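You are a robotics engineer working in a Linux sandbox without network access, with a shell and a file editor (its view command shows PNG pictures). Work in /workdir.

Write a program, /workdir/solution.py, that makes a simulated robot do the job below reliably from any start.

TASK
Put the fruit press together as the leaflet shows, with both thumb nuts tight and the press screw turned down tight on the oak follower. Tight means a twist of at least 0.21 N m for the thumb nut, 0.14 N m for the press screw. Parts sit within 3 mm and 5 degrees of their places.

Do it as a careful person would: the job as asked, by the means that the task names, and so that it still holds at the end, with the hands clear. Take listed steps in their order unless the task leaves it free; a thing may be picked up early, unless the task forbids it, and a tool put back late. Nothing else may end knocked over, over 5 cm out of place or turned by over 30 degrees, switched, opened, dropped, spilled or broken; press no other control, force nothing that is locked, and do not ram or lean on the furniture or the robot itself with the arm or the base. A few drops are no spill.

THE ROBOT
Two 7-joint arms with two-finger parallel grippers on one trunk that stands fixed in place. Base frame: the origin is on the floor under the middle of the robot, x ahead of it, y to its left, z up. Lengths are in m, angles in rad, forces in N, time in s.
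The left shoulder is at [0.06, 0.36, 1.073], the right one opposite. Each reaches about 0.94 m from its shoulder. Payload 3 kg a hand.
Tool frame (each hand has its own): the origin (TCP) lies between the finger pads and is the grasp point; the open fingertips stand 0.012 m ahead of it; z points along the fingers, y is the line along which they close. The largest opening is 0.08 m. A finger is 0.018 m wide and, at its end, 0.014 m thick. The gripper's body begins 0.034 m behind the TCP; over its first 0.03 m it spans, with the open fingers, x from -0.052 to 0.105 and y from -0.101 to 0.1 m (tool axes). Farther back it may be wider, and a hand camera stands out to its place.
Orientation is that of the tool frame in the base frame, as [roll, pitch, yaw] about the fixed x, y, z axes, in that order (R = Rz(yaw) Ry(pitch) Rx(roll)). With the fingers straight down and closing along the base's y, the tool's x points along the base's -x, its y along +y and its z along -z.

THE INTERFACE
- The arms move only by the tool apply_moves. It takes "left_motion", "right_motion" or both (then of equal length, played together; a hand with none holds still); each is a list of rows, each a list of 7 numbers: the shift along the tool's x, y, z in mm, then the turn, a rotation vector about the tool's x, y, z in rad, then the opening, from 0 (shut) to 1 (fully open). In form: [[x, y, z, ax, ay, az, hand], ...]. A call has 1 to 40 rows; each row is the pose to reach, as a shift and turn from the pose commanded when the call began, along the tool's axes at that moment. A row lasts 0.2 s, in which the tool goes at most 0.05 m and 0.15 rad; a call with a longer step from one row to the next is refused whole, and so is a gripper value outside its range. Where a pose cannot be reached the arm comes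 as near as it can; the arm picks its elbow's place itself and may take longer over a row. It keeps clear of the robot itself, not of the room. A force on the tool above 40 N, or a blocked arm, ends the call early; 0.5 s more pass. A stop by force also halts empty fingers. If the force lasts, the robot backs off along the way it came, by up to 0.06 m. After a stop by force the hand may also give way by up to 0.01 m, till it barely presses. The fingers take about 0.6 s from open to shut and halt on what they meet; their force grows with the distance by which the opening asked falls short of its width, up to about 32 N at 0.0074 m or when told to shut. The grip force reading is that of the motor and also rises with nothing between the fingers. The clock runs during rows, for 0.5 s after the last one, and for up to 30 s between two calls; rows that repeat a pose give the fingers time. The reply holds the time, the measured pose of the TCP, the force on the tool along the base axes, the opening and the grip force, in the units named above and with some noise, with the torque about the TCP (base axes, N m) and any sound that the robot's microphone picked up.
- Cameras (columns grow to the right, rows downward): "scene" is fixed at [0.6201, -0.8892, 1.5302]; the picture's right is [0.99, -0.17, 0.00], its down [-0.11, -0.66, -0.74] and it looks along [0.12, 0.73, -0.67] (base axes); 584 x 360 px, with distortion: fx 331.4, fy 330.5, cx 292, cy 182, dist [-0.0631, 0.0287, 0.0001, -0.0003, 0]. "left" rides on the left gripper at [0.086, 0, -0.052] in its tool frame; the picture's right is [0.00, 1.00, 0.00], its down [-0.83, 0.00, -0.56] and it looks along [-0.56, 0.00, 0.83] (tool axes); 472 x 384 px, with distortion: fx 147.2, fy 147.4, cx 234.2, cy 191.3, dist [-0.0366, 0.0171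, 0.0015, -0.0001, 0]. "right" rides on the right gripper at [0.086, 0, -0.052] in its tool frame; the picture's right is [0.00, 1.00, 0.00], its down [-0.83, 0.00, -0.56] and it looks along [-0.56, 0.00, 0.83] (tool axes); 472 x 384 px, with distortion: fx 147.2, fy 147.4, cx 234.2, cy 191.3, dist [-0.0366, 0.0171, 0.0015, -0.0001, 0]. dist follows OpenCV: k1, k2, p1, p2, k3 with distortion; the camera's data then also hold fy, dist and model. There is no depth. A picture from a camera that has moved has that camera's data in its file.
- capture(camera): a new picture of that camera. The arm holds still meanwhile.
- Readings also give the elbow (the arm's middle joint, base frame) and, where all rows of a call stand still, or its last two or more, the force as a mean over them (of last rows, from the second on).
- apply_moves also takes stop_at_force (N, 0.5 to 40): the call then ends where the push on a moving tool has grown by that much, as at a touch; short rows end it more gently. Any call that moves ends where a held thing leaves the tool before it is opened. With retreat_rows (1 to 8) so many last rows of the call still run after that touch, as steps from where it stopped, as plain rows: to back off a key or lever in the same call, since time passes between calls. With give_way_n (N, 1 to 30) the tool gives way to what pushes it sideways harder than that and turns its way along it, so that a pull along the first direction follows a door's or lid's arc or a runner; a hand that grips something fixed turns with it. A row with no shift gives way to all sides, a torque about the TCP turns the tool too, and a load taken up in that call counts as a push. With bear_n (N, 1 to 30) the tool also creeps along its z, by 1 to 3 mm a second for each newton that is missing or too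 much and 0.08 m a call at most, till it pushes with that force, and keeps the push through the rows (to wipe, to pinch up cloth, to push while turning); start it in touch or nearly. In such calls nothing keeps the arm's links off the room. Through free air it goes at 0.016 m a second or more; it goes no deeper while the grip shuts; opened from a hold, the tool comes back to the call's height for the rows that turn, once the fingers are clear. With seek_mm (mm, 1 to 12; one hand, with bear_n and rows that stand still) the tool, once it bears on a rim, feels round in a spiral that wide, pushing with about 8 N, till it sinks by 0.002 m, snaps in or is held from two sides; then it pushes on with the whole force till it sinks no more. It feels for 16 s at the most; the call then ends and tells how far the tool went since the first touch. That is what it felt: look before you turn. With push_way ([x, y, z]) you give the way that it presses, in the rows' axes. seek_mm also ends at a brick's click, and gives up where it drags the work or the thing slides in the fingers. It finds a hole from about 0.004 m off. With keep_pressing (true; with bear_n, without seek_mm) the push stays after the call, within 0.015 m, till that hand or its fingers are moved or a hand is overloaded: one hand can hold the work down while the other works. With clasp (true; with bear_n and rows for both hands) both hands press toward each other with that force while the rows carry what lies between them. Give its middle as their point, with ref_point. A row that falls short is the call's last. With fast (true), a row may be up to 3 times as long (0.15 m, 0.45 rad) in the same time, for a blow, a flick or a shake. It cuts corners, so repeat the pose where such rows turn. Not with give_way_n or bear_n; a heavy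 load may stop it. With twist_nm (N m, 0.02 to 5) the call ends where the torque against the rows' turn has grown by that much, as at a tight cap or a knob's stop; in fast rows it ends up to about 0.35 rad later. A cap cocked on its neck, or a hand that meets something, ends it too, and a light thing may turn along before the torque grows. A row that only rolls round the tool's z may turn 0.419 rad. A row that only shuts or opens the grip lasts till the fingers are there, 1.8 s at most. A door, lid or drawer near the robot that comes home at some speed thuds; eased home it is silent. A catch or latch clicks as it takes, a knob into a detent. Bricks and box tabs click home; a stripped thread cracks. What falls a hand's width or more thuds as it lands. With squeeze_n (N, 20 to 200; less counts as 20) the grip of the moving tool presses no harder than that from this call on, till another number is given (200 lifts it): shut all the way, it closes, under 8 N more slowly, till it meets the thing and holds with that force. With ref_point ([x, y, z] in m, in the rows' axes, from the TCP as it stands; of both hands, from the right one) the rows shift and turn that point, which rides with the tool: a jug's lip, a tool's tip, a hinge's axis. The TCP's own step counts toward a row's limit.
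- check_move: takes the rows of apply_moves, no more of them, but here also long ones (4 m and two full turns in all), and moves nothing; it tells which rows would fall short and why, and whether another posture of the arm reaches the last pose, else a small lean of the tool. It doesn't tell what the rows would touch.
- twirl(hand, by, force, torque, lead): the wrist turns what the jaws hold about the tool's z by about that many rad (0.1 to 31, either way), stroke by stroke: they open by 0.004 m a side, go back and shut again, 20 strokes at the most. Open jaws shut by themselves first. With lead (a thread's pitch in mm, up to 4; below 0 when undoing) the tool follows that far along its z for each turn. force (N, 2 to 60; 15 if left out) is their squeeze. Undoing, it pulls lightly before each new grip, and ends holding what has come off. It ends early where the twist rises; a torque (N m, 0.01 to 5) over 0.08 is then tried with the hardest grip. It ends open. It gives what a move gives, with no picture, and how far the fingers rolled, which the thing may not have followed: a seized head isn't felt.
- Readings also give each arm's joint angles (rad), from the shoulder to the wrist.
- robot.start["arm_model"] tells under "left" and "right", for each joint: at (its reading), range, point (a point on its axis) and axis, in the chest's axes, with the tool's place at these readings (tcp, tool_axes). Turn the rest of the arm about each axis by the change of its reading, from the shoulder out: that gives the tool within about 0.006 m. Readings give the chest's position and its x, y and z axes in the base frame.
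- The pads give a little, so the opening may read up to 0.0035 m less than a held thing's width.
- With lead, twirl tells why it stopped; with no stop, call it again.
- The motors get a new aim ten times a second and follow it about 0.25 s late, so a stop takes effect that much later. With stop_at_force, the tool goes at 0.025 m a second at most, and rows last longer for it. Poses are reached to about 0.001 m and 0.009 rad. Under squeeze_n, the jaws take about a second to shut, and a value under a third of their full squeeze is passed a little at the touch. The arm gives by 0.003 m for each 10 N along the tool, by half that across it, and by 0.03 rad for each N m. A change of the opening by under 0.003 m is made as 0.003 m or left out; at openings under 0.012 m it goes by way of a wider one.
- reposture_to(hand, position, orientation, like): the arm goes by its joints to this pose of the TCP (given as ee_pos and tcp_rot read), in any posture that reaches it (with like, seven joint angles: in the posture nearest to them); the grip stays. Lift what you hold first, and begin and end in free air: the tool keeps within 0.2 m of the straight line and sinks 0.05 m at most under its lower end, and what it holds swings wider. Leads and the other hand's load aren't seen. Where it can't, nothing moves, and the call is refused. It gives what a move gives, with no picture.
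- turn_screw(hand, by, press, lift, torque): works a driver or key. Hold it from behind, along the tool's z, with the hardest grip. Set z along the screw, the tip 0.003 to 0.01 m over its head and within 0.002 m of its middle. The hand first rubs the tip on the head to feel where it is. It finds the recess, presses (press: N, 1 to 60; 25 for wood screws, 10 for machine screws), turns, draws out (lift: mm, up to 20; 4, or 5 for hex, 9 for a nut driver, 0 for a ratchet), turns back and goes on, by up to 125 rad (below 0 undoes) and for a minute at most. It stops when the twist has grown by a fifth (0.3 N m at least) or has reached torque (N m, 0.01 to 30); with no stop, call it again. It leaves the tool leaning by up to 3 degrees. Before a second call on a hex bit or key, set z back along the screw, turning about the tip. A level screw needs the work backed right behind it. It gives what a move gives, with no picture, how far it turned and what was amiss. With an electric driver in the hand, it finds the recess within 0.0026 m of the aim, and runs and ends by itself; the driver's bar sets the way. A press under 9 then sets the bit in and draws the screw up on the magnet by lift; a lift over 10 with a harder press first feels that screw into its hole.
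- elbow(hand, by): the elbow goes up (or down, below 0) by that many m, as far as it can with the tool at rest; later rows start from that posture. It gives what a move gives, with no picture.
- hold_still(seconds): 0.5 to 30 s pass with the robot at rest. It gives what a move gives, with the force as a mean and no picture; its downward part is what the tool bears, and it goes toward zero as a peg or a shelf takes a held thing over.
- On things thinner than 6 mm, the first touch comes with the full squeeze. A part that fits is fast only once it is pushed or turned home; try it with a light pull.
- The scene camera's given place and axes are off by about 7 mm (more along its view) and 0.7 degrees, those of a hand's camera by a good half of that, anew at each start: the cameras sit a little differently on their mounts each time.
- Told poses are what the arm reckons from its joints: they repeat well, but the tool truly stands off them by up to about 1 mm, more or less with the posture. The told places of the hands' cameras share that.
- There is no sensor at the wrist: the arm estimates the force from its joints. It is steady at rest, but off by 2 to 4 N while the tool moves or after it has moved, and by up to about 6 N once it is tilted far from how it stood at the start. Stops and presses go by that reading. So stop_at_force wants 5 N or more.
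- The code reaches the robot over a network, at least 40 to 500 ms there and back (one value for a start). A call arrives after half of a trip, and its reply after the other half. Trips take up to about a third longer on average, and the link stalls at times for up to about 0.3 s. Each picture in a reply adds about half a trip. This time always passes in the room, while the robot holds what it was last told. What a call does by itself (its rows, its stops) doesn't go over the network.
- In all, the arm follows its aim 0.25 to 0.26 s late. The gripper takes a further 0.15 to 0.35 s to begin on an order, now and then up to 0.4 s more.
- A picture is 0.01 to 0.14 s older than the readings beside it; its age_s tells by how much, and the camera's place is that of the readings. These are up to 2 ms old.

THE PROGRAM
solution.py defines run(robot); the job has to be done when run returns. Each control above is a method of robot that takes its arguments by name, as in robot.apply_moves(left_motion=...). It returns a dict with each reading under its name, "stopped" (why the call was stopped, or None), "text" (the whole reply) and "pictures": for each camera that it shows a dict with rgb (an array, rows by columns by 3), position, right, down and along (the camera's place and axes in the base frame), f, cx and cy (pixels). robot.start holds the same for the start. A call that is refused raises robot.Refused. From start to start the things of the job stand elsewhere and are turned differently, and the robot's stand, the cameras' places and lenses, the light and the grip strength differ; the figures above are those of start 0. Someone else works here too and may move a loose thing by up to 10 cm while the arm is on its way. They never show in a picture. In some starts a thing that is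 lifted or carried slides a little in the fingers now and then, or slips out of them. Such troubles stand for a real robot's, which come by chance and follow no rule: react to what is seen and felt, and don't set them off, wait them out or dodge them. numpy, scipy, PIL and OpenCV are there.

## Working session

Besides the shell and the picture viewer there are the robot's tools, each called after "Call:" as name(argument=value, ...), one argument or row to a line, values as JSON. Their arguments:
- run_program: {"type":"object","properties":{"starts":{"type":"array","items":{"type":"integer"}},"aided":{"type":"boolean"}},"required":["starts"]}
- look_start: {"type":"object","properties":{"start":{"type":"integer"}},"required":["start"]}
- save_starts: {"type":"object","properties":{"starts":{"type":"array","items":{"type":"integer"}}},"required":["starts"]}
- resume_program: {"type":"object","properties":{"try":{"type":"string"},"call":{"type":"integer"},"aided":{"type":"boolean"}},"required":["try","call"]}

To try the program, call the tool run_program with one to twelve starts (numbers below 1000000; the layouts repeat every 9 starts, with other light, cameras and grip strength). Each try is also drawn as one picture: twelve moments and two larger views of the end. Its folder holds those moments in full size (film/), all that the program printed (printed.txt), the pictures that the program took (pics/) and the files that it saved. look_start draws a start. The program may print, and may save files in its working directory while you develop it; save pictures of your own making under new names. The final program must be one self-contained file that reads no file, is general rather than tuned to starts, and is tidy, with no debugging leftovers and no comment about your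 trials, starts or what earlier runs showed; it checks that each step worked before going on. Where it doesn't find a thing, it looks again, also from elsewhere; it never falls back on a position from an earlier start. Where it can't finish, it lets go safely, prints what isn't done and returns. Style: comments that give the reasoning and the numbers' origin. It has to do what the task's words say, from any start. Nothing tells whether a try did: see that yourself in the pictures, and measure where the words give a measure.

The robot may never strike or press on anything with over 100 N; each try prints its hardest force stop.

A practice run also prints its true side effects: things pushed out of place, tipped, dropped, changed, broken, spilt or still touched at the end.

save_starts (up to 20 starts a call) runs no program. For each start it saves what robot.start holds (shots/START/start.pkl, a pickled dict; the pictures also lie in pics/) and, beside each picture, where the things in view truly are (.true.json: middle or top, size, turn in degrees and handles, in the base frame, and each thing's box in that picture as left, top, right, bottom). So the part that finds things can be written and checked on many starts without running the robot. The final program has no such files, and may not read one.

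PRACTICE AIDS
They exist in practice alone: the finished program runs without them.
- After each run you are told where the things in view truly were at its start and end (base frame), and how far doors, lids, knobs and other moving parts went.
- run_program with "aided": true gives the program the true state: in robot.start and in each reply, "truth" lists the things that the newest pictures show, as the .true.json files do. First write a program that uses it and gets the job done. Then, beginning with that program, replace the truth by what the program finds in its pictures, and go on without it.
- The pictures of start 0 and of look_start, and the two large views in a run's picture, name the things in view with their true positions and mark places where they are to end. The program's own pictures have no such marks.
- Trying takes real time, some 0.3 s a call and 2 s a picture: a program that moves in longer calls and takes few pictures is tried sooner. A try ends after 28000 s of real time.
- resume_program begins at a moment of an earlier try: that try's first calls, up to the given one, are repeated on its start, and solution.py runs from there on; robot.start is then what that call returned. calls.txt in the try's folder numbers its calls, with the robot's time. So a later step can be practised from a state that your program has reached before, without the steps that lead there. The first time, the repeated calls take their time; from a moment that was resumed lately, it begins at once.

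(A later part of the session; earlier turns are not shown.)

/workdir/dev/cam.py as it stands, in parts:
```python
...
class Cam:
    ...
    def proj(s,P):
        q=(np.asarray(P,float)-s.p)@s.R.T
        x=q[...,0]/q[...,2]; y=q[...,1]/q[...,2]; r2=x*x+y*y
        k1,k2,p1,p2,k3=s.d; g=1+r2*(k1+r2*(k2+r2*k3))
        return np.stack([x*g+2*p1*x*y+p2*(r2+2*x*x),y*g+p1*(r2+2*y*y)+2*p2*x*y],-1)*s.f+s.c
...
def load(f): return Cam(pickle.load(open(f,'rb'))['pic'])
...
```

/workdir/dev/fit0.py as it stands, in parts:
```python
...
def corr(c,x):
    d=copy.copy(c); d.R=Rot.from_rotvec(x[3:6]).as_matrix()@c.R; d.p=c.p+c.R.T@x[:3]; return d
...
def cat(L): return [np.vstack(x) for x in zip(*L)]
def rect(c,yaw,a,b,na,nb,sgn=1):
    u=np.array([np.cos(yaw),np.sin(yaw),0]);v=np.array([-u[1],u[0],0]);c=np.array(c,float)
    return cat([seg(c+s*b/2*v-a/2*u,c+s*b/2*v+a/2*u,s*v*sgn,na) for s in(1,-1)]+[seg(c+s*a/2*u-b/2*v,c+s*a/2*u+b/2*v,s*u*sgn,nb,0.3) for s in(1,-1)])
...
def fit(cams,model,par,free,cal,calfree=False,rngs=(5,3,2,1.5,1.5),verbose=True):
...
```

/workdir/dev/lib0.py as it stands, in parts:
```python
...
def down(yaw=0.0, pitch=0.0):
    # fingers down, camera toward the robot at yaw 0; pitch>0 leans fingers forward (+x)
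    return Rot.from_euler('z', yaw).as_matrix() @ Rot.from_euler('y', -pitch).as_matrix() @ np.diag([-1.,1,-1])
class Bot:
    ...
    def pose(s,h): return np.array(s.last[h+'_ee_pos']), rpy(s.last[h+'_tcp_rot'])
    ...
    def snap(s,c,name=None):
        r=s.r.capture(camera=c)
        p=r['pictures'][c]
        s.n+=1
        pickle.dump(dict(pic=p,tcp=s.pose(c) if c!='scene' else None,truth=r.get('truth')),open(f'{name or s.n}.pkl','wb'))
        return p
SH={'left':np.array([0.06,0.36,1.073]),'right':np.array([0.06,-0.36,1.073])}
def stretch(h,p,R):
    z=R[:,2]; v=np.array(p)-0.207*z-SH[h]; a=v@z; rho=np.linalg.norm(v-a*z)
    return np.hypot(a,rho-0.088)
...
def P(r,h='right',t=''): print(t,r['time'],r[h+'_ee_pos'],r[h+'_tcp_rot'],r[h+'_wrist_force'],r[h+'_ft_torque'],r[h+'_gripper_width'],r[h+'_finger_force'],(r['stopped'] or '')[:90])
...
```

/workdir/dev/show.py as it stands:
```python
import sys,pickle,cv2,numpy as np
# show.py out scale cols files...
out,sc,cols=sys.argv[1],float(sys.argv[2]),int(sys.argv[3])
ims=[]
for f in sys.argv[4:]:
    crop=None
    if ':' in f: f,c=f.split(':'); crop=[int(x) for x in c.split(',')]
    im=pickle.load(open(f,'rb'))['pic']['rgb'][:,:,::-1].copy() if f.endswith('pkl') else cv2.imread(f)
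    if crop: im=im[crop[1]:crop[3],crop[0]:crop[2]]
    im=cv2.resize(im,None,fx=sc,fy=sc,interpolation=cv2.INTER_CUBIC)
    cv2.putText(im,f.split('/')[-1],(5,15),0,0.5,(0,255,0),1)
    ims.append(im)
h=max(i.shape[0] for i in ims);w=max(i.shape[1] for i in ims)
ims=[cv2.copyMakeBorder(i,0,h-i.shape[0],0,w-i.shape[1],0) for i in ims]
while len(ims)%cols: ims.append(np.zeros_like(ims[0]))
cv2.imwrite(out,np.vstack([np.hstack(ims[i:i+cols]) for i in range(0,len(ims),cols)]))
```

Call:
run_program(
  starts=[0],
)

```text
start 0: the program ran to its end; ended at 38 s after 24 calls; force stops 0; side effects: none; picture: runs/008_start0/film.png
truly, at the start (base frame, m): press base middle [0.753, -0.043, 0.843], turned -81.0 degrees; pierced drain disc middle [0.91, 0.425, 0.748], turned -96.0 degrees; basket stave middle [0.627, 0.289, 0.8], turned -99.0 degrees; basket stave middle [0.616, 0.228, 0.8], turned -99.0 degrees; basket stave middle [0.678, 0.281, 0.8], turned -99.0 degrees; basket stave middle [0.668, 0.22, 0.8], turned -99.0 degrees; basket stave middle [0.729, 0.272, 0.8], turned -99.0 degrees; basket stave middle [0.719, 0.211, 0.8], turned -99.0 degrees; basket stave middle [0.631, -0.271, 0.8], turned -84.0 degrees; basket stave middle [0.638, -0.333, 0.8], turned -84.0 degrees; basket stave middle [0.683, -0.266, 0.8], turned -84.0 degrees; basket stave middle [0.689, -0.327, 0.8], turned -84.0 degrees; basket stave middle [0.734, -0.26, 0.8], turned -84.0 degrees; black hoop middle [0.88, 0.216, 0.75], turned -91.0 degrees; oak follower middle [0.87, -0.297, 0.799], turned -83.0 degrees; red crossbar middle [0.838, -0.424, 0.753], turned 0.0 degrees
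truly, at the end (base frame, m): press base middle [0.657, -0.047, 0.843], turned -78.0 degrees; pierced drain disc middle [0.91, 0.425, 0.748], turned -96.0 degrees; basket stave middle [0.627, 0.289, 0.8], turned -99.0 degrees; basket stave middle [0.616, 0.228, 0.8], turned -99.0 degrees; basket stave middle [0.678, 0.281, 0.8], turned -99.0 degrees; basket stave middle [0.668, 0.22, 0.8], turned -99.0 degrees; basket stave middle [0.729, 0.272, 0.8], turned -99.0 degrees; basket stave middle [0.719, 0.211, 0.8], turned -99.0 degrees; basket stave middle [0.631, -0.271, 0.8], turned -84.0 degrees; basket stave middle [0.638, -0.333, 0.8], turned -84.0 degrees; basket stave middle [0.683, -0.266, 0.8], turned -84.0 degrees; basket stave middle [0.689, -0.327, 0.8], turned -84.0 degrees; basket stave middle [0.734, -0.26, 0.8], turned -84.0 degrees; black hoop middle [0.88, 0.216, 0.75], turned -91.0 degrees; oak follower middle [0.87, -0.297, 0.799], turned -83.0 degrees; red crossbar middle [0.838, -0.424, 0.753], turned 0.0 degrees
[1.3 1.9 0. ] [-1.6  2.  -1.6] [0.3, -0.3, 0.3]
[-1.1 -0.4 -1. ] [ 5.6 -7.  -1.6] [0.7, -0.1, -0.6]
[ 0.  -0.4  0.3] [-1.6  2.   6.6] [0.9, -0.8, -0.4]
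[0.1 0.1 0.5] [-1.6  2.  -1.6] [2.0, 1.5, 0.0]
[-0.1  0.2 -0.7] [-1.6  4.  -1.6] [1.6, 1.3, -0.3]
[1.1 0.4 0.7] [ 3.6 -5.  -1.6] [1.4, 0.1, 0.3]
[-0.4 -0.3  0. ] [ 1.6 -4.  -1.6] [1.1, 0.5, 0.5]
[-0.1 -0.3  0. ] [-3.6  6.   7.6] [0.9, -0.4, -0.9]
[ 0.  -0.3 -0.1] [-5.6 -5.  -3.6] [0.6, -0.3, -0.1]
 13.8 [0.7231, -0.0408, 0.7868] [-3.136, 0.005, 3.138] [0.7, -1.5, -0.2] [0.23, -0.01, 0.18] 0.0 24.6 
 15.3 [0.7218, -0.041, 0.7865] [-3.136, 0.009, 3.135] [9.8, -0.3, -2.7] [0.08, 0.06, 0.07] 0.0 24.8 
 16.8 [0.7217, -0.0411, 0.7865] [-3.136, 0.014, 3.124] [23.9, 4.2, -6.6] [0.02, 0.04, -0.16] 0.0 24.9 
 18.2 [0.719, -0.042, 0.7864] [-3.136, 0.014, 3.128] [26.4, 3.2, -7.3] [0.08, 0.0, 0.0] 0.0 25.3 
 19.7 [0.7154, -0.0427, 0.7865] [-3.136, 0.014, 3.133] [26.7, 3.8, -7.0] [0.01, -0.05, 0.13] 0.0 24.9 
 21.1 [0.7105, -0.0433, 0.7864] [-3.138, 0.012, 3.133] [24.7, 0.9, -7.6] [0.26, -0.03, 0.24] 0.0 25.1 
 22.6 [0.7076, -0.0435, 0.7866] [-3.136, 0.014, 3.133] [25.8, 0.4, -7.2] [0.17, -0.04, 0.12] 0.0 24.6 
 24.0 [0.7036, -0.0441, 0.7865] [-3.138, 0.014, 3.133] [27.4, -0.6, -9.1] [0.26, 0.09, 0.11] 0.0 25.1 
 25.5 [0.6987, -0.0442, 0.7868] [-3.136, 0.012, 3.131] [25.8, -1.3, -7.4] [0.18, -0.03, 0.0] 0.0 25.3 
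 28.6 [0.6761, -0.0446, 0.7872] [-3.138, 0.016, 3.128] [31.0, -0.9, -7.4] [0.18, 0.06, -0.02] 0.0 24.5 
 31.6 [0.6506, -0.0451, 0.7877] [-3.138, 0.016, 3.128] [26.2, -1.3, -6.9] [0.1, -0.08, -0.03] 0.0 24.5 
 34.7 [0.6258, -0.0452, 0.7881] [-3.137, 0.014, 3.126] [26.8, -2.3, -7.1] [0.09, -0.1, -0.08] 0.0 24.6 
 35.7 [0.6307, -0.0417, 0.7878] [3.14, 0.004, 3.138] [0.2, -0.8, -0.3] [0.1, -0.08, 0.23] 0.0 25.2
```

```bash
cd /workdir; cat > dev/e4.py <<'E'
import sys; sys.path.insert(0,'/workdir/dev')
from fit0 import *
class Arm:
    def __init__(s,b,h):
        s.b=b;s.h=h;s.p,_=b.pose(h);R=np.array(b.r.start['arm_model'][h]['tool_axes']).T; s.R=Rot.from_matrix(R).as_matrix(); s.o=1.
    def go(s,p=None,R=None,o=None,step=0.04,hold=0,**kw):
        p=s.p if p is None else np.array(p,float); R=s.R if R is None else R
        if o is not None: s.o=o
        d=s.R.T@(p-s.p); w=Rot.from_matrix(s.R.T@R).as_rotvec()
        n=int(max(1,np.ceil(np.linalg.norm(d)/step),np.ceil(np.linalg.norm(w)/0.14)))
        rows=[[*map(float,d*1000*k/n),*map(float,w*k/n),float(s.o)] for k in range(1,n+1)]
        r=s.b.last=s.b.r.apply_moves(**{s.h+'_motion':rows+[rows[-1]]*hold},**kw)
        mp,mR=s.b.pose(s.h)
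        if r['stopped'] and "row's line" in r['stopped']:
            e=(p-s.p)/np.linalg.norm(p-s.p); s.p=s.p+e*(e@(mp-s.p))
        elif r['stopped'] or 'bear_n' in kw: s.p,s.R=mp,mR
        else: s.p,s.R=p,R
        s.err=(np.round((mp-s.p)*1000,1).tolist(),np.round(Rot.from_matrix(mR@s.R.T).as_rotvec()*1000).tolist())
        return r
def run(robot):
    b=Bot(robot); a=Arm(b,'right')
    pb,cr=pickle.load(open('/workdir/tmp/base.pk','rb'))
    ry=0.1106; c=np.array([0.6861,-0.296,0])+Rot.from_euler('z',ry).apply([-0.052,0.031,0])
    R=down(ry+np.pi/2)
    a.go(c+Z*0.90,R,0.35);print(a.err); b.snap('right','pre')
    a.go(c+Z*0.843);print(a.err)
    r=a.go(o=0);P(r);print(a.err)
    mp,mR=b.pose('right'); tip=mR.T@(c+Z*0.748-mp); print('tip',tip); tip[1]=0
    b.snap('right','grip')
    r=a.go(c+Z*0.98,step=0.02);P(r); b.snap('right','lift')
    k=6; an=pb['yaw']+k*2*np.pi/11; u=np.array([np.cos(an),np.sin(an),0]); v=np.cross(Z,u)
    S=np.array([pb['x'],pb['y'],0])+0.0658*u
    R=down(an-np.pi/2-np.pi+np.pi) 
    print('yaw',an-np.pi/2)
    a.go(S+Z*0.98,R);print(a.err)
    a.go(S+Z*0.895,R);print(a.err); b.snap('right','over')
    for du,dv in [(0,0),(.5,0),(1,0),(1.5,0),(2.5,0),(-.5,0),(-1,0),(-1.5,0),(0,.5),(0,1),(0,1.5),(0,-.5),(0,-1),(0,-1.5),(0,0)]:
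        T=S+(du*u+dv*v)/1000+Z*0.791
        es=[]
        for i in range(4):
            mp,mR=b.pose('right'); e=T-(mp+mR@tip); es.append(np.round(e[:2]*1000,1).tolist())
            if i and np.linalg.norm(e[:2])<0.0002: break
            a.go(a.p+e)
        p0=a.p.copy(); r=a.go(a.p-Z*0.008,stop_at_force=6,step=0.002)
        mp,mR=b.pose('right'); t=mp+mR@tip
        print(du,dv,len(es),es[-1],'->',np.round([1000*(t-S)@u,1000*(t-S)@v,t[2]*1000],1),r['right_wrist_force'],bool(r['stopped']),a.err)
        if (du,dv)==(0,0) and not r['stopped']:
            r=a.go(a.p-Z*0.02,stop_at_force=8,step=0.002); mp,mR=b.pose('right');print('floor',mp+mR@tip); P(r)
        a.go(p0)
    b.snap('right','end')
E
cat dev/lib0.py dev/e4.py > solution.py
```

```text
(no output)
```

Call:
run_program(
  starts=[0],
)

```text
start 0: the program ran to its end; ended at 99 s after 93 calls; force stops 0; side effects: press stave6 is still touched; picture: runs/009_start0/film.png
truly, at the start (base frame, m): press base middle [0.753, -0.043, 0.843], turned -81.0 degrees; pierced drain disc middle [0.91, 0.425, 0.748], turned -96.0 degrees; basket stave middle [0.627, 0.289, 0.8], turned -99.0 degrees; basket stave middle [0.616, 0.228, 0.8], turned -99.0 degrees; basket stave middle [0.678, 0.281, 0.8], turned -99.0 degrees; basket stave middle [0.668, 0.22, 0.8], turned -99.0 degrees; basket stave middle [0.729, 0.272, 0.8], turned -99.0 degrees; basket stave middle [0.719, 0.211, 0.8], turned -99.0 degrees; basket stave middle [0.631, -0.271, 0.8], turned -84.0 degrees; basket stave middle [0.638, -0.333, 0.8], turned -84.0 degrees; basket stave middle [0.683, -0.266, 0.8], turned -84.0 degrees; basket stave middle [0.689, -0.327, 0.8], turned -84.0 degrees; basket stave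 middle [0.734, -0.26, 0.8], turned -84.0 degrees; black hoop middle [0.88, 0.216, 0.75], turned -91.0 degrees; oak follower middle [0.87, -0.297, 0.799], turned -83.0 degrees; red crossbar middle [0.838, -0.424, 0.753], turned 0.0 degrees
truly, at the end (base frame, m): press base middle [0.753, -0.043, 0.843], turned -81.0 degrees; pierced drain disc middle [0.91, 0.425, 0.748], turned -96.0 degrees; basket stave middle [0.627, 0.289, 0.8], turned -99.0 degrees; basket stave middle [0.616, 0.228, 0.8], turned -99.0 degrees; basket stave middle [0.678, 0.281, 0.8], turned -99.0 degrees; basket stave middle [0.668, 0.22, 0.8], turned -99.0 degrees; basket stave middle [0.729, 0.272, 0.8], turned -99.0 degrees; basket stave middle [0.719, 0.211, 0.8], turned -99.0 degrees; basket stave middle [0.707, -0.07, 0.843], turned -65.0 degrees; basket stave middle [0.638, -0.333, 0.8], turned -84.0 degrees; basket stave middle [0.683, -0.266, 0.8], turned -84.0 degrees; basket stave middle [0.689, -0.327, 0.8], turned -84.0 degrees; basket stave middle [0.734, -0.26, 0.8], turned -84.0 degrees; black hoop middle [0.88, 0.216, 0.75], turned -91.0 degrees; oak follower middle [0.87, -0.297, 0.799], turned -83.0 degrees; red crossbar middle [0.838, -0.424, 0.753], turned 0.0 degrees
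.2, 0.5, -0.3], [-2.0, 0.0, -1.0])
tip [0.00031396 0.0002045  0.09470096]
 8.1 [0.6312, -0.2709, 0.9794] [3.14, -0.002, -1.461] [1.1, 0.7, -0.6] [0.02, 0.02, 0.14] 0.0119 32.3 
yaw 2.00840190015163
([0.6, -0.3, 0.4], [3.0, -2.0, 2.0])
([-0.3, 0.6, 0.2], [3.0, -2.0, 0.0])
0 0 4 [0.1, 0.8] -> [-2.000e-01 -1.000e-01  7.832e+02] [0.3, -0.6, 0.5] False ([0.0, -0.3, -0.0], [3.0, -2.0, 0.0])
floor [ 0.70748941 -0.06844887  0.77009873]
 19.7 [0.7073, -0.0684, 0.8648] [-3.14, 0.002, -1.133] [0.0, 0.1, 0.2] [0.07, -0.1, 0.18] 0.0119 32.4 stopped in row 11 (right hand): the force on the tool changed by as much as was asked; the
0.5 0 4 [0.3, 0.3] -> [-2.000e-01 -2.000e-01  7.832e+02] [1.2, 0.2, 0.2] False ([0.4, -0.0, -0.3], [3.0, -2.0, 0.0])
1 0 2 [0.2, 0.1] -> [ 2.000e-01 -1.000e-01  7.827e+02] [2.3, 1.1, -0.4] False ([0.6, 0.4, -0.6], [4.0, -3.0, 0.0])
1.5 0 2 [0.0, 0.1] -> [3.000e-01 2.000e-01 7.832e+02] [1.6, 0.3, -0.4] False ([0.7, 0.0, -0.3], [4.0, -3.0, 0.0])
2.5 0 4 [-0.6, 0.3] -> [ 2.50e+00 -4.00e-01  7.88e+02] [0.4, -0.5, -0.3] True ([0.2, 0.2, 0.0], [3.0, -2.0, 0.0])
-0.5 0 4 [0.2, -0.7] -> [-5.000e-01  0.000e+00  7.829e+02] [1.2, 0.2, 0.3] False ([0.2, 0.0, -0.2], [3.0, -2.0, 0.0])
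-1 0 4 [0.7, -0.2] -> [-7.000e-01  1.000e-01  7.828e+02] [0.4, 0.3, 0.3] False ([0.2, -0.2, -0.4], [2.0, -1.0, 0.0])
-1.5 0 4 [0.6, -0.7] -> [-9.000e-01  4.000e-01  7.862e+02] [1.0, -0.3, 0.2] True ([-0.3, -0.6, 0.0], [2.0, -1.0, 0.0])
0 0.5 4 [0.1, -0.2] -> [-2.000e-01  3.000e-01  7.831e+02] [0.7, -0.4, -0.1] False ([0.1, 0.3, -0.2], [3.0, -2.0, 0.0])
0 1 4 [0.3, -0.7] -> [-4.000e-01  3.000e-01  7.827e+02] [0.6, 2.4, -0.7] False ([-0.1, 0.6, -0.6], [7.0, 2.0, 0.0])
0 1.5 4 [0.7, 0.1] -> [-6.000e-01  6.000e-01  7.863e+02] [0.5, -0.8, 0.2] True ([0.3, 0.6, 0.0], [2.0, -1.0, 0.0])
0 -0.5 2 [0.1, 0.2] -> [-3.000e-01 -3.000e-01  7.834e+02] [0.7, -0.3, 0.3] False ([0.3, -0.1, -0.0], [3.0, -2.0, 0.0])
0 -1 4 [0.0, -0.2] -> [-2.000e-01 -1.000e-01  7.822e+02] [1.7, -0.6, -1.2] False ([0.3, -0.5, -0.1], [2.0, -3.0, 0.0])
0 -1.5 4 [-0.7, -0.1] -> [ 1.000e-01 -2.000e-01  7.825e+02] [1.9, -1.2, 0.4] False ([0.4, -0.6, 0.2], [-3.0, -3.0, 0.0])
0 0 4 [-0.2, -0.2] -> [0.000e+00 1.000e-01 7.827e+02] [0.4, -0.3, 0.3] False ([0.6, 0.2, -0.0], [3.0, -2.0, 0.0])
floor [ 0.70748941 -0.06884887  0.76999873]
 98.0 [0.7073, -0.0688, 0.8647] [-3.14, 0.002, -1.133] [0.8, -1.0, 0.6] [0.17, 0.05, 0.23] 0.0119 32.1 stopped in row 11 (right hand): the force on the tool changed by as much as was asked; the
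```

```bash
cd /workdir/runs/009_start0; python3 ../../dev/show.py ../../tmp/a.png 2 2 pre.pkl:60,60,412,310 grip.pkl:60,60,412,310 lift.pkl:60,60,412,310 over.pkl:60,60,412,310
```

```text
(no output)
```

View /workdir/tmp/a.png

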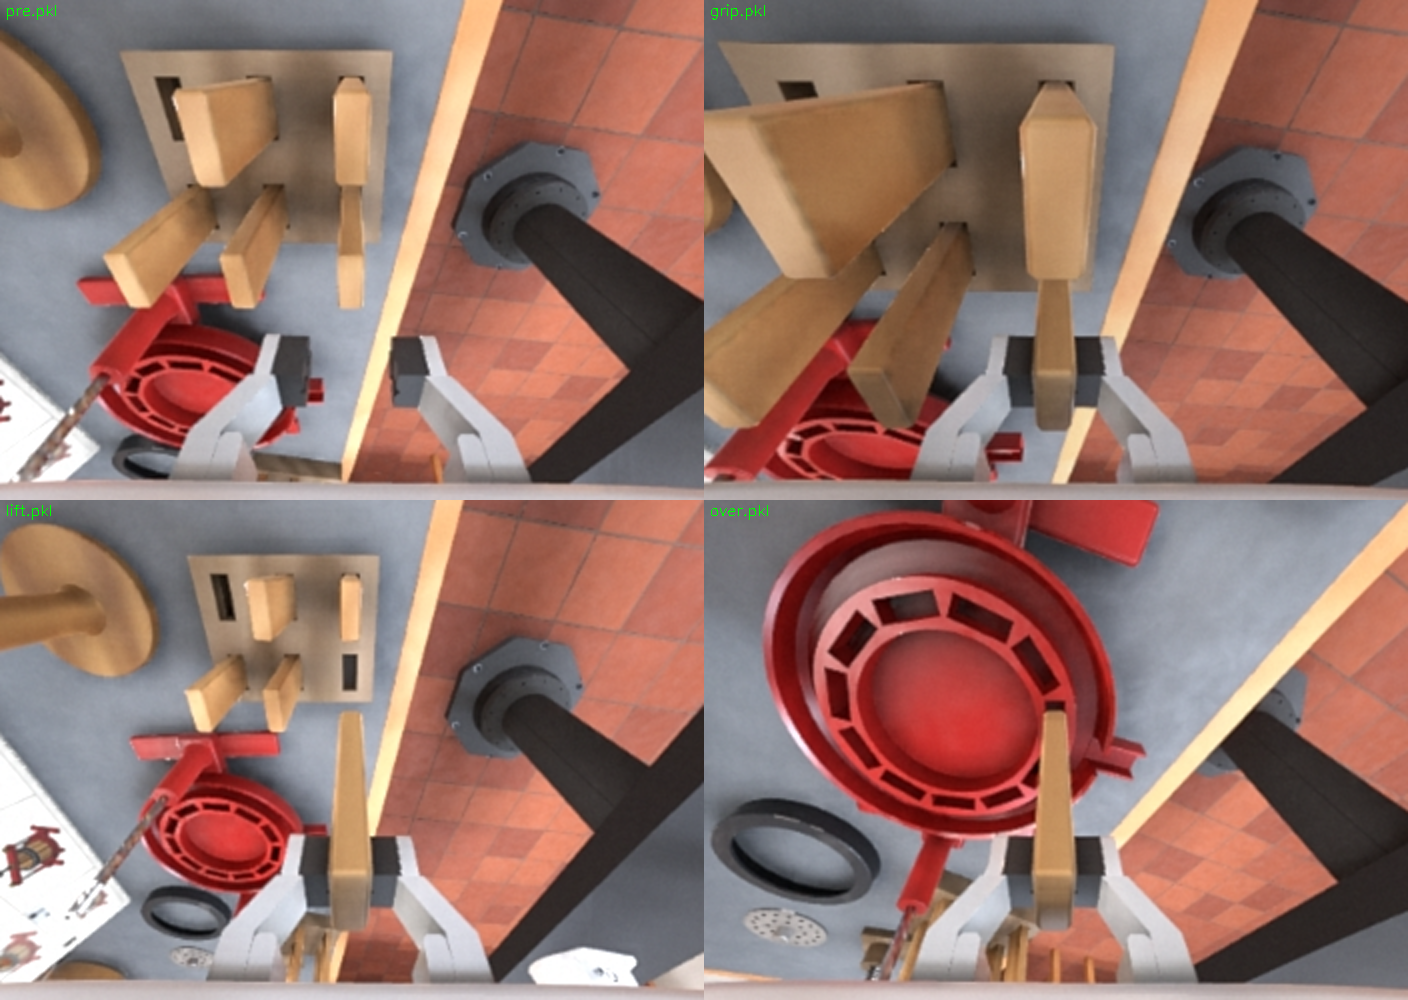

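```bash
cd /workdir; cat > dev/lib1.py <<'E'
import sys; sys.path.insert(0,'/workdir/dev')
from fit0 import *
pb,cr=pickle.load(open('/workdir/tmp/base.pk','rb')); cl=pickle.load(open('/workdir/tmp/cl.pk','rb'))
CAL={'left':cl,'right':cr}
def ori(yaw,ln): return Rot.from_rotvec([ln[1],-ln[0],0]).as_matrix()@down(yaw)
class Arm:
    def __init__(s,b,h):
        s.b=b;s.h=h;s.o=b.open[h];s.yaw=0.;s.sync()
    def sync(s):
        s.p,s.R=s.b.pose(s.h); z=s.R[:,2]; n=np.hypot(z[0],z[1]); s.ln=z[:2]/max(n,1e-9)*np.arctan2(n,-z[2])
        M=Rot.from_rotvec([s.ln[1],-s.ln[0],0]).as_matrix().T@s.R; y=np.arctan2(-M[1,0],-M[0,0])
        q7=s.b.last[s.h+'_joint angles'][6]; az=np.arctan2(*(s.p-SH[s.h])[1::-1]); g=az+q7*(1 if s.h=='left' else -1)
        s.yaw=y+2*np.pi*np.round((g-y)/2/np.pi)
    def go(s,p=None,yaw=None,ln=None,o=None,step=0.04,hold=0,**kw):
        p=s.p if p is None else np.array(p,float); yaw=s.yaw if yaw is None else yaw; ln=s.ln if ln is None else np.array(ln,float)
        if abs(yaw-s.yaw)>2.8: s.go((p+s.p)/2,(yaw+s.yaw)/2,(ln+s.ln)/2)
        if o is not None: s.o=o
        n=int(max(1,np.ceil(np.linalg.norm(p-s.p)/step),np.ceil((abs(yaw-s.yaw)+np.linalg.norm(ln-s.ln))/0.14)))
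        rows=[]
        for k in range(1,n+1):
            t=k/n; R=ori(s.yaw+t*(yaw-s.yaw),s.ln+t*(ln-s.ln))
            rows.append([*map(float,s.R.T@(p-s.p)*1000*t),*map(float,Rot.from_matrix(s.R.T@R).as_rotvec()),float(s.o)])
        r=s.b.last=s.b.r.apply_moves(**{s.h+'_motion':rows+[rows[-1]]*hold},**kw)
        mp,mR=s.b.pose(s.h)
        if r['stopped'] and "row's line" in r['stopped']:
            e=(p-s.p)/np.linalg.norm(p-s.p); s.p=s.p+e*(e@(mp-s.p))
        elif r['stopped'] or 'bear_n' in kw: s.sync(); print('STOP',r['stopped'])
        else:
            s.p,s.R,s.yaw,s.ln=p,R,yaw,ln
            if np.linalg.norm(mp-p)>0.002: print('OFF',np.round(p,3),np.round(mp-p,4),round(stretch(s.h,p,R),3))
        return r
    def P(s,t=''): P(s.b.last,s.h,t)
    def fityaw(s,yaw,p,per=np.pi):
        az=np.arctan2(*(np.array(p)-SH[s.h])[1::-1]); mid=az+(-0.5 if s.h=='left' else 0.5)
        return yaw+per*np.round((mid-yaw)/per)
def V(x,y,z=0): return np.array([x,y,z],float)
def U(a): return V(np.cos(a),np.sin(a))
def sock(p,c):
    L=[]
    for k in range(11):
        a=p['yaw']+k*2*np.pi/11
        L.append(rect([p['x']+p['rs']*np.cos(a),p['y']+p['rs']*np.sin(a),p['zr']],a+np.pi/2,p['w'],p['t'],5,2))
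    return [(cat(L),(1,0,0))]
E
cat > dev/e5.py <<'E'
def run(robot):
    b=Bot(robot); Rr=Arm(b,'right'); Ll=Arm(b,'left')
    A=V(0.7669,-0.0409)
    Rr.go(A+Z*0.98,0,o=0); Rr.go(A+Z*0.787-V(0.038,0))
    for i in range(2): Rr.go(Rr.p-V(0.047,0),step=0.0015); Rr.P()
    Rr.go(Rr.p+V(0.03,0)); Rr.go(Rr.p+Z*0.1); Rr.go(o=1)
    c=Cam(b.snap('right','b1'))
    best=None
    p=dict(pb); hk=b.pose('right')[0]
    sc=[]
    for dx in np.arange(-0.012,0.012,0.002):
      for dy in np.arange(-0.012,0.012,0.002):
        for da in np.arange(-0.2,0.2,0.03):
            q=dict(pb,x=0.688+dx,y=-0.043+dy,yaw=pb['yaw']+da); a=q['yaw']+np.arange(11)[:,None]*2*np.pi/11+np.array([-.17,0,.17,.285])
            uv=corr(c,cr).proj(np.stack([q['x']+.0658*np.cos(a),q['y']+.0658*np.sin(a),a*0+.7885],-1)).round().astype(int)
            v=c.rgb[uv[...,1],uv[...,0],0].astype(float); sc.append((v[:,3].sum()-v[:,:3].mean(1).sum(),q))
    p=max(sc,key=lambda t:t[0])[1]
    p,_=fit([c],sock,p,['x','y','yaw'],cr,rngs=(4,2,1.5))
    A=V(p['x'],p['y']); by=p['yaw']
    Rr.go(V(Rr.p[0],Rr.p[1],1.0)); Rr.go(V(0.55,-0.4,1.05))
    # disc
    D=V(0.9103,0.4246); th=0.35; az=0.08
    Ll.go(V(0.6,0.45,1.0),o=0.5); Ll.go(D+Z*0.95-0.03*U(az),az-np.pi,th*U(az)[:2]); G=V(0,0,0.759)-0.004*U(az)
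    Ll.go(D+G+Z*0.05); b.snap('left','d0'); Ll.go(D+G); Ll.go(o=0); Ll.P('disc'); Ll.go(D+G+Z*0.05); b.snap('left','d1'); Ll.P()
    Ll.go(D+Z*0.99-0.03*U(az)); Ll.go(A+G+Z*0.23); Ll.go(A+G+Z*0.055); b.snap('left','d2'); Ll.go(A+G+Z*0.02,stop_at_force=6,step=0.003); Ll.P('disc down')
    Ll.go(o=0.5); Ll.go(A+Z*1.0); 
    for arm,cen,ra,slots,ks in[(Ll,V(0.6728,0.25),-0.1626,[(i,j) for j in(-1,1) for i in(-1,0,1)],[3,0,1,2,4,5]),(Rr,V(0.6861,-0.296),0.1106,[(-1,-1),(0,-1),(-1,1),(0,1),(1,1)],[8,10,9,7,6])]:
        for (i,j),k in zip(slots,ks):
            S=cen+i*0.052*U(ra)+j*0.031*U(ra+np.pi/2); an=by+k*2*np.pi/11; T=A+0.0658*U(an)
            y0=arm.fityaw(ra+np.pi/2,S); y1=arm.fityaw(an+np.pi/2,T)
            th=0.44 if k in(3,8) else 0
            th*=np.sign(U(y1)@U(by)); sh=-0.004*np.sign(th)
            arm.go(S+Z*0.99+sh*U(y0),y0,th*U(y0)[:2],o=0.3); arm.go(S+Z*0.844+sh*U(y0)); arm.go(o=0); arm.go(S+Z*1.06+sh*U(y0))
            arm.go(T+Z*1.06+sh*U(y1),y1,th*U(y1)[:2]); arm.go(T+Z*0.888+sh*U(y1))
            arm.go(T+Z*0.86+sh*U(y1),stop_at_force=7,step=0.003); arm.P(f'stave {k}')
            arm.go(o=0.25); arm.go(arm.p+Z*0.125)
        arm.go(A+Z*0.99,0,(0,0),o=1); b.snap(arm.h,'st'+arm.h)
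        arm.go(V(0.55,np.sign(cen[1])*0.4,1.05),0,(0,0))
    print('BASE',A,by)
E
cat dev/lib0.py dev/lib1.py dev/e5.py > solution.py
```

```text
(no output)
```

Call:
run_program(
  starts=[0],
)

```text
start 0: the program ran to its end; ended at 260 s after 131 calls; force stops 1, the hardest at 53 N; side effects: none; picture: runs/010_start0/film.png
truly, at the start (base frame, m): press base middle [0.753, -0.043, 0.843], turned -81.0 degrees; pierced drain disc middle [0.91, 0.425, 0.748], turned -96.0 degrees; basket stave middle [0.627, 0.289, 0.8], turned -99.0 degrees; basket stave middle [0.616, 0.228, 0.8], turned -99.0 degrees; basket stave middle [0.678, 0.281, 0.8], turned -99.0 degrees; basket stave middle [0.668, 0.22, 0.8], turned -99.0 degrees; basket stave middle [0.729, 0.272, 0.8], turned -99.0 degrees; basket stave middle [0.719, 0.211, 0.8], turned -99.0 degrees; basket stave middle [0.631, -0.271, 0.8], turned -84.0 degrees; basket stave middle [0.638, -0.333, 0.8], turned -84.0 degrees; basket stave middle [0.683, -0.266, 0.8], turned -84.0 degrees; basket stave middle [0.689, -0.327, 0.8], turned -84.0 degrees; basket stave middle [0.734, -0.26, 0.8], turned -84.0 degrees; black hoop middle [0.88, 0.216, 0.75], turned -91.0 degrees; oak follower middle [0.87, -0.297, 0.799], turned -83.0 degrees; red crossbar middle [0.838, -0.424, 0.753], turned 0.0 degrees
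truly, at the end (base frame, m): press base middle [0.677, -0.047, 0.843], turned -79.0 degrees; pierced drain disc middle [0.692, -0.044, 0.778], turned -97.0 degrees; basket stave middle [0.698, -0.035, 0.795], turned 51.0 degrees; basket stave middle [0.669, 0.018, 0.823], turned 20.0 degrees; basket stave middle [0.639, -0.004, 0.822], turned -128.0 degrees; basket stave middle [0.819, -0.04, 0.746], turned -144.0 degrees; basket stave middle [0.626, -0.039, 0.822], turned -95.0 degrees; basket stave middle [0.712, 0.021, 0.796], turned -138.0 degrees; basket stave middle [0.73, -0.098, 0.822], turned -144.0 degrees; basket stave middle [0.695, -0.11, 0.822], turned -177.0 degrees; basket stave middle [0.659, -0.102, 0.822], turned 150.0 degrees; basket stave middle [0.753, -0.068, 0.822], turned -111.0 degrees; basket stave middle [0.633, -0.075, 0.822], turned -62.0 degrees; black hoop middle [0.88, 0.216, 0.75], turned -91.0 degrees; oak follower middle [0.87, -0.297, 0.799], turned -83.0 degrees; red crossbar middle [0.838, -0.424, 0.753], turned 0.0 degrees
0.588
OFF [0.719 0.211 1.06 ] [-0.0006  0.0247  0.    ] 0.619
OFF [0.738 0.002 1.06 ] [-0.0065  0.0238  0.0004] 0.706
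STOP stopped in row 5 (left hand): the force on the tool passed its limit at 53 N (the readings are from after the stop); the commanded pose is now the measured one
stave 1 103.2 [0.7311, 0.0254, 0.8896] [3.136, -0.009, 2.307] [-0.7, 0.5, 2.0] [-0.29, -0.01, 0.02] 0.0116 31.9 stopped in row 2 (left hand): the force on the tool changed by as much as was asked; the c
OFF [0.706 0.02  1.06 ] [0.0017 0.0013 0.0003] 0.671
OFF [0.706 0.02  0.888] [0.0011 0.0001 0.0064] 0.643
stave 2 119.3 [0.7081, 0.0198, 0.8946] [-3.136, -0.005, 2.915] [0.4, 2.3, 2.5] [-0.25, 0.04, 0.25] 0.0119 31.5 stopped in row 3 (left hand): the force on the tool changed by as much as was asked; the c
OFF [0.678 0.281 1.06 ] [ 0.0013  0.0006 -0.0016] 0.569
stave 4 137.4 [0.6399, -0.0047, 0.8646] [3.142, 0.005, 0.915] [-0.9, 1.2, 2.2] [0.0, -0.01, 0.14] 0.0119 31.3 stopped in row 10 (left hand): the force on the tool changed by as much as was asked; the 
OFF [0.729 0.272 0.844] [ 0.0005 -0.0008 -0.0018] 0.587
stave 5 154.0 [0.6261, -0.0392, 0.8643] [-3.138, 0.005, 1.482] [-0.4, 2.4, 2.7] [-0.23, 0.01, 0.18] 0.0119 32.1 stopped in row 10 (left hand): the force on the tool changed by as much as was asked; the 
stave 8 180.1 [0.6915, -0.1098, 0.8658] [-3.14, 0.44, -3.084] [2.4, -1.5, -0.3] [0.22, 0.18, 0.24] 0.0119 32.4 stopped in row 10 (right hand): the force on the tool changed by as much as was asked; the
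stave 10 196.9 [0.7523, -0.0667, 0.8828] [3.141, -0.018, -1.942] [2.7, 2.3, 1.1] [-0.14, 0.16, 0.1] 0.0119 32.2 stopped in row 5 (right hand): the force on the tool changed by as much as was asked; the 
OFF [ 0.753 -0.068  0.883] [-0.0006  0.0017  0.001 ] 0.664
stave 9 212.7 [0.7304, -0.0971, 0.8667] [-3.14, -0.007, -2.512] [1.8, -0.7, -0.4] [0.1, 0.12, 0.27] 0.0119 32.1 stopped in row 10 (right hand): the force on the tool changed by as much as was asked; the
OFF [ 0.659 -0.101  0.888] [ 0.0008 -0.0014  0.0042] 0.565
stave 7 232.3 [0.6589, -0.1011, 0.8663] [-3.14, -0.003, 2.627] [-0.1, 0.4, 0.2] [0.0, -0.18, 0.17] 0.0119 31.8 stopped in row 10 (right hand): the force on the tool changed by as much as was asked; the
stave 6 249.8 [0.6331, -0.0744, 0.8652] [3.14, 0.0, -1.09] [1.0, 0.7, 0.4] [-0.02, -0.01, 0.24] 0.0119 32.3 stopped in row 10 (right hand): the force on the tool changed by as much as was asked; the
BASE [ 0.69126378 -0.04418008  0.        ] 0.19920855474172855
```

```bash
cd /workdir/runs/010_start0; cut -c1-220 printed.txt | head -22; ls film
```

```text
OFF [ 0.682 -0.041  0.787] [ 0.0095 -0.0037  0.0002] 0.616
 11.1 [0.6914, -0.0446, 0.7872] [3.14, 0.01, 3.131] [27.2, -0.1, -7.9] [0.21, -0.05, -0.01] 0.0 25.3 
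OFF [ 0.635 -0.041  0.787] [ 0.0108 -0.0047  0.0005] 0.575
 18.1 [0.6457, -0.0456, 0.7875] [3.14, 0.01, 3.13] [27.8, -2.2, -7.1] [0.12, 0.04, 0.03] 0.0 25.2 
n 154 mad 0.076 {'x': 0.6913, 'y': -0.0442, 'yaw': 0.1992}
disc 39.8 [0.9067, 0.4255, 0.759] [3.14, -0.354, 0.085] [-0.3, 1.5, 0.9] [-0.24, 0.04, 0.02] 0.0208 31.9 
 40.8 [0.9062, 0.4251, 0.8088] [3.14, -0.352, 0.085] [0.1, 2.2, -0.8] [-0.27, -0.05, -0.02] 0.0208 31.4 
disc down 51.0 [0.6883, -0.0446, 0.7888] [-3.142, -0.347, 0.076] [-0.6, 1.9, 0.2] [-0.26, 0.08, 0.01] 0.0208 32.2 stopped in row 11 (left hand): the force on the tool changed by as much as was asked; the 
stave 3 71.4 [0.6658, 0.0168, 0.8655] [-3.141, 0.439, -2.801] [-0.2, 0.9, 2.4] [-0.17, 0.07, -0.05] 0.0119 32.1 stopped in row 10 (left hand): the force on the tool changed by as much as was asked; the 
OFF [ 0.756 -0.031  1.06 ] [-0.008   0.0233 -0.0004] 0.736
OFF [ 0.756 -0.031  0.888] [-0.0081  0.0229  0.0001] 0.711
stave 0 88.7 [0.748, -0.0077, 0.8836] [-3.14, 0.003, 1.74] [-0.2, 1.8, 1.9] [-0.25, -0.05, 0.2] 0.0119 31.6 stopped in row 5 (left hand): the force on the tool changed by as much as was asked; the c
OFF [ 0.756 -0.031  0.884] [-0.0079  0.0235  0.    ] 0.71
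OFF [ 0.756 -0.031  1.009] [-0.008   0.0231 -0.0004] 0.724
OFF [0.719 0.211 0.99 ] [-0.0007  0.0236  0.0001] 0.601
OFF [0.719 0.211 0.844] [0.     0.0232 0.0001] 0.588
OFF [0.719 0.211 0.844] [ 0.0002  0.0235 -0.0002] 0.588
OFF [0.719 0.211 1.06 ] [-0.0006  0.0247  0.    ] 0.619
OFF [0.738 0.002 1.06 ] [-0.0065  0.0238  0.0004] 0.706
STOP stopped in row 5 (left hand): the force on the tool passed its limit at 53 N (the readings are from after the stop); the commanded pose is now the measured one
stave 1 103.2 [0.7311, 0.0254, 0.8896] [3.136, -0.009, 2.307] [-0.7, 0.5, 2.0] [-0.29, -0.01, 0.02] 0.0116 31.9 stopped in row 2 (left hand): the force on the tool changed by as much as was asked; the c
OFF [0.706 0.02  1.06 ] [0.0017 0.0013 0.0003] 0.671
00_0s.png
01_24s.png
02_41s.png
03_58s.png
04_78s.png
05_98s.png
06_118s.png
07_140s.png
08_168s.png
09_197s.png
10_232s.png
11_260s.png
```

View /workdir/runs/010_start0/film.png

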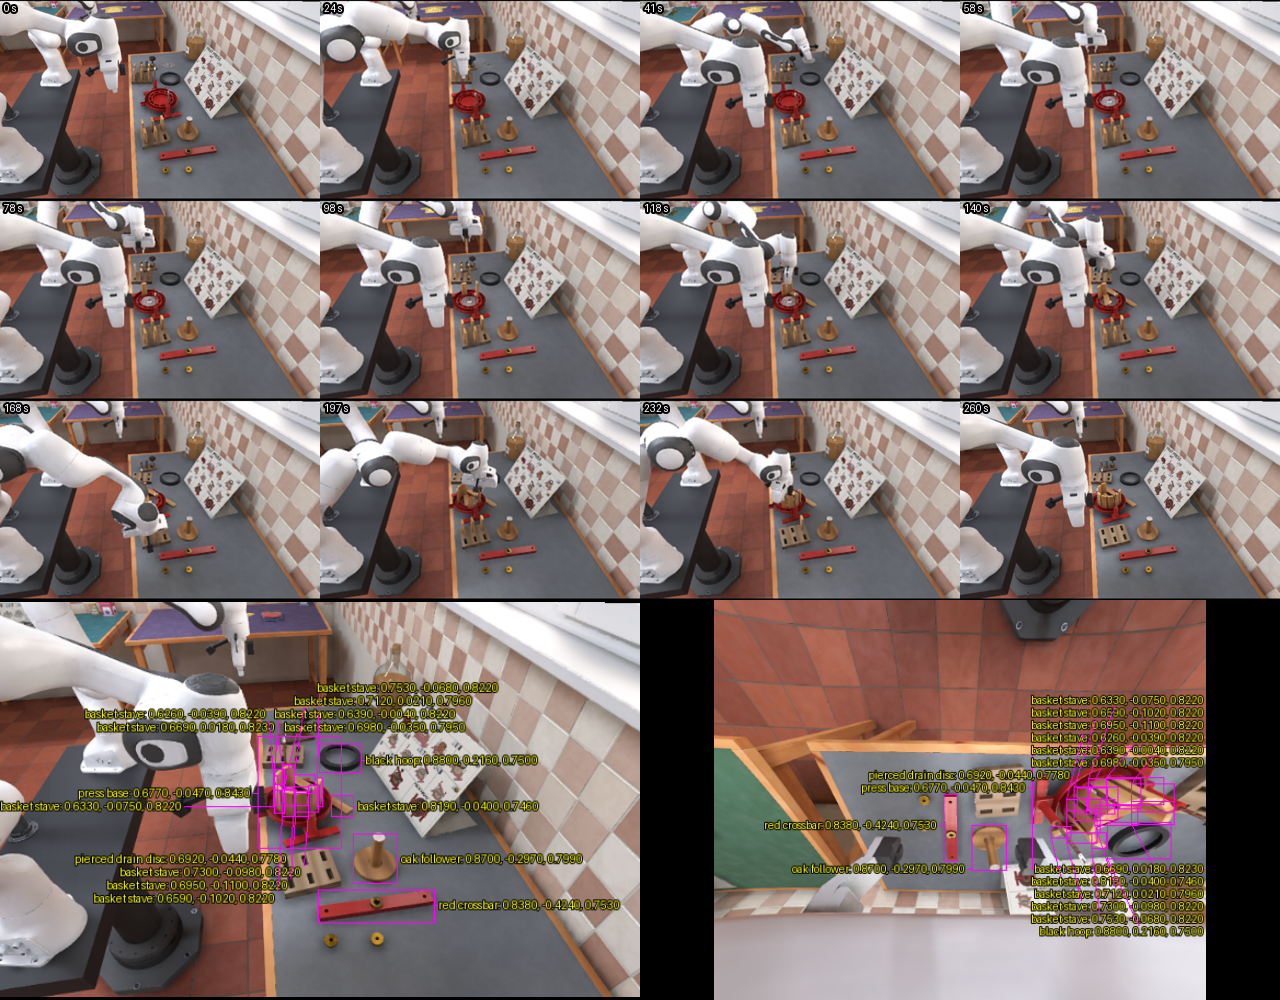

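```bash
cd /workdir; cat > dev/e6.py <<'E'
def run(robot):
    b=Bot(robot); Rr=Arm(b,'right'); Ll=Arm(b,'left')
    T=robot.start['truth']; T=T['things'] if isinstance(T,dict) else T
    t=[x for x in T if x['name']=='press base'][0]; by=np.radians(t['yaw']+90); A=V(*t['centre'][:2])+0.014*U(by)
    pickle.dump(robot.start,open('start.pk','wb'))
    for a,s in((Ll,1),(Rr,-1)):
        a.go(V(0.66,0.33*s,1.05),0,step=0.05); b.snap(a.h,a.h[0]+'s0')
    for a,s in((Ll,1),(Rr,-1)):
        az=np.arctan2(*(A-SH[a.h])[1::-1])
        for k,(dy,th,back,z) in enumerate([(0,0.0,0.07,0.99),(-1.4*s,0.0,0.06,0.99),(1.2*s,0.3,0.03,0.99),(0,-0.25,0.10,1.0)]):
            a.go(A-back*U(az)+Z*z,az+dy,th*U(az)[:2],step=0.05); b.snap(a.h,a.h[0]+f'c{k}')
        a.go(V(0.79,A[1]+0.36*s,0.99),0,(0,0),step=0.05); b.snap(a.h,a.h[0]+'s1')
        a.go(V(0.70,A[1]+0.30*s,0.93),-1.57*s,(0,0),step=0.05); b.snap(a.h,a.h[0]+'s2')
        a.go(V(0.6,0.42*s,1.03),-1.0*s,step=0.05)
E
cat dev/lib0.py dev/lib1.py dev/e6.py > solution.py
```

```text
(no output)
```

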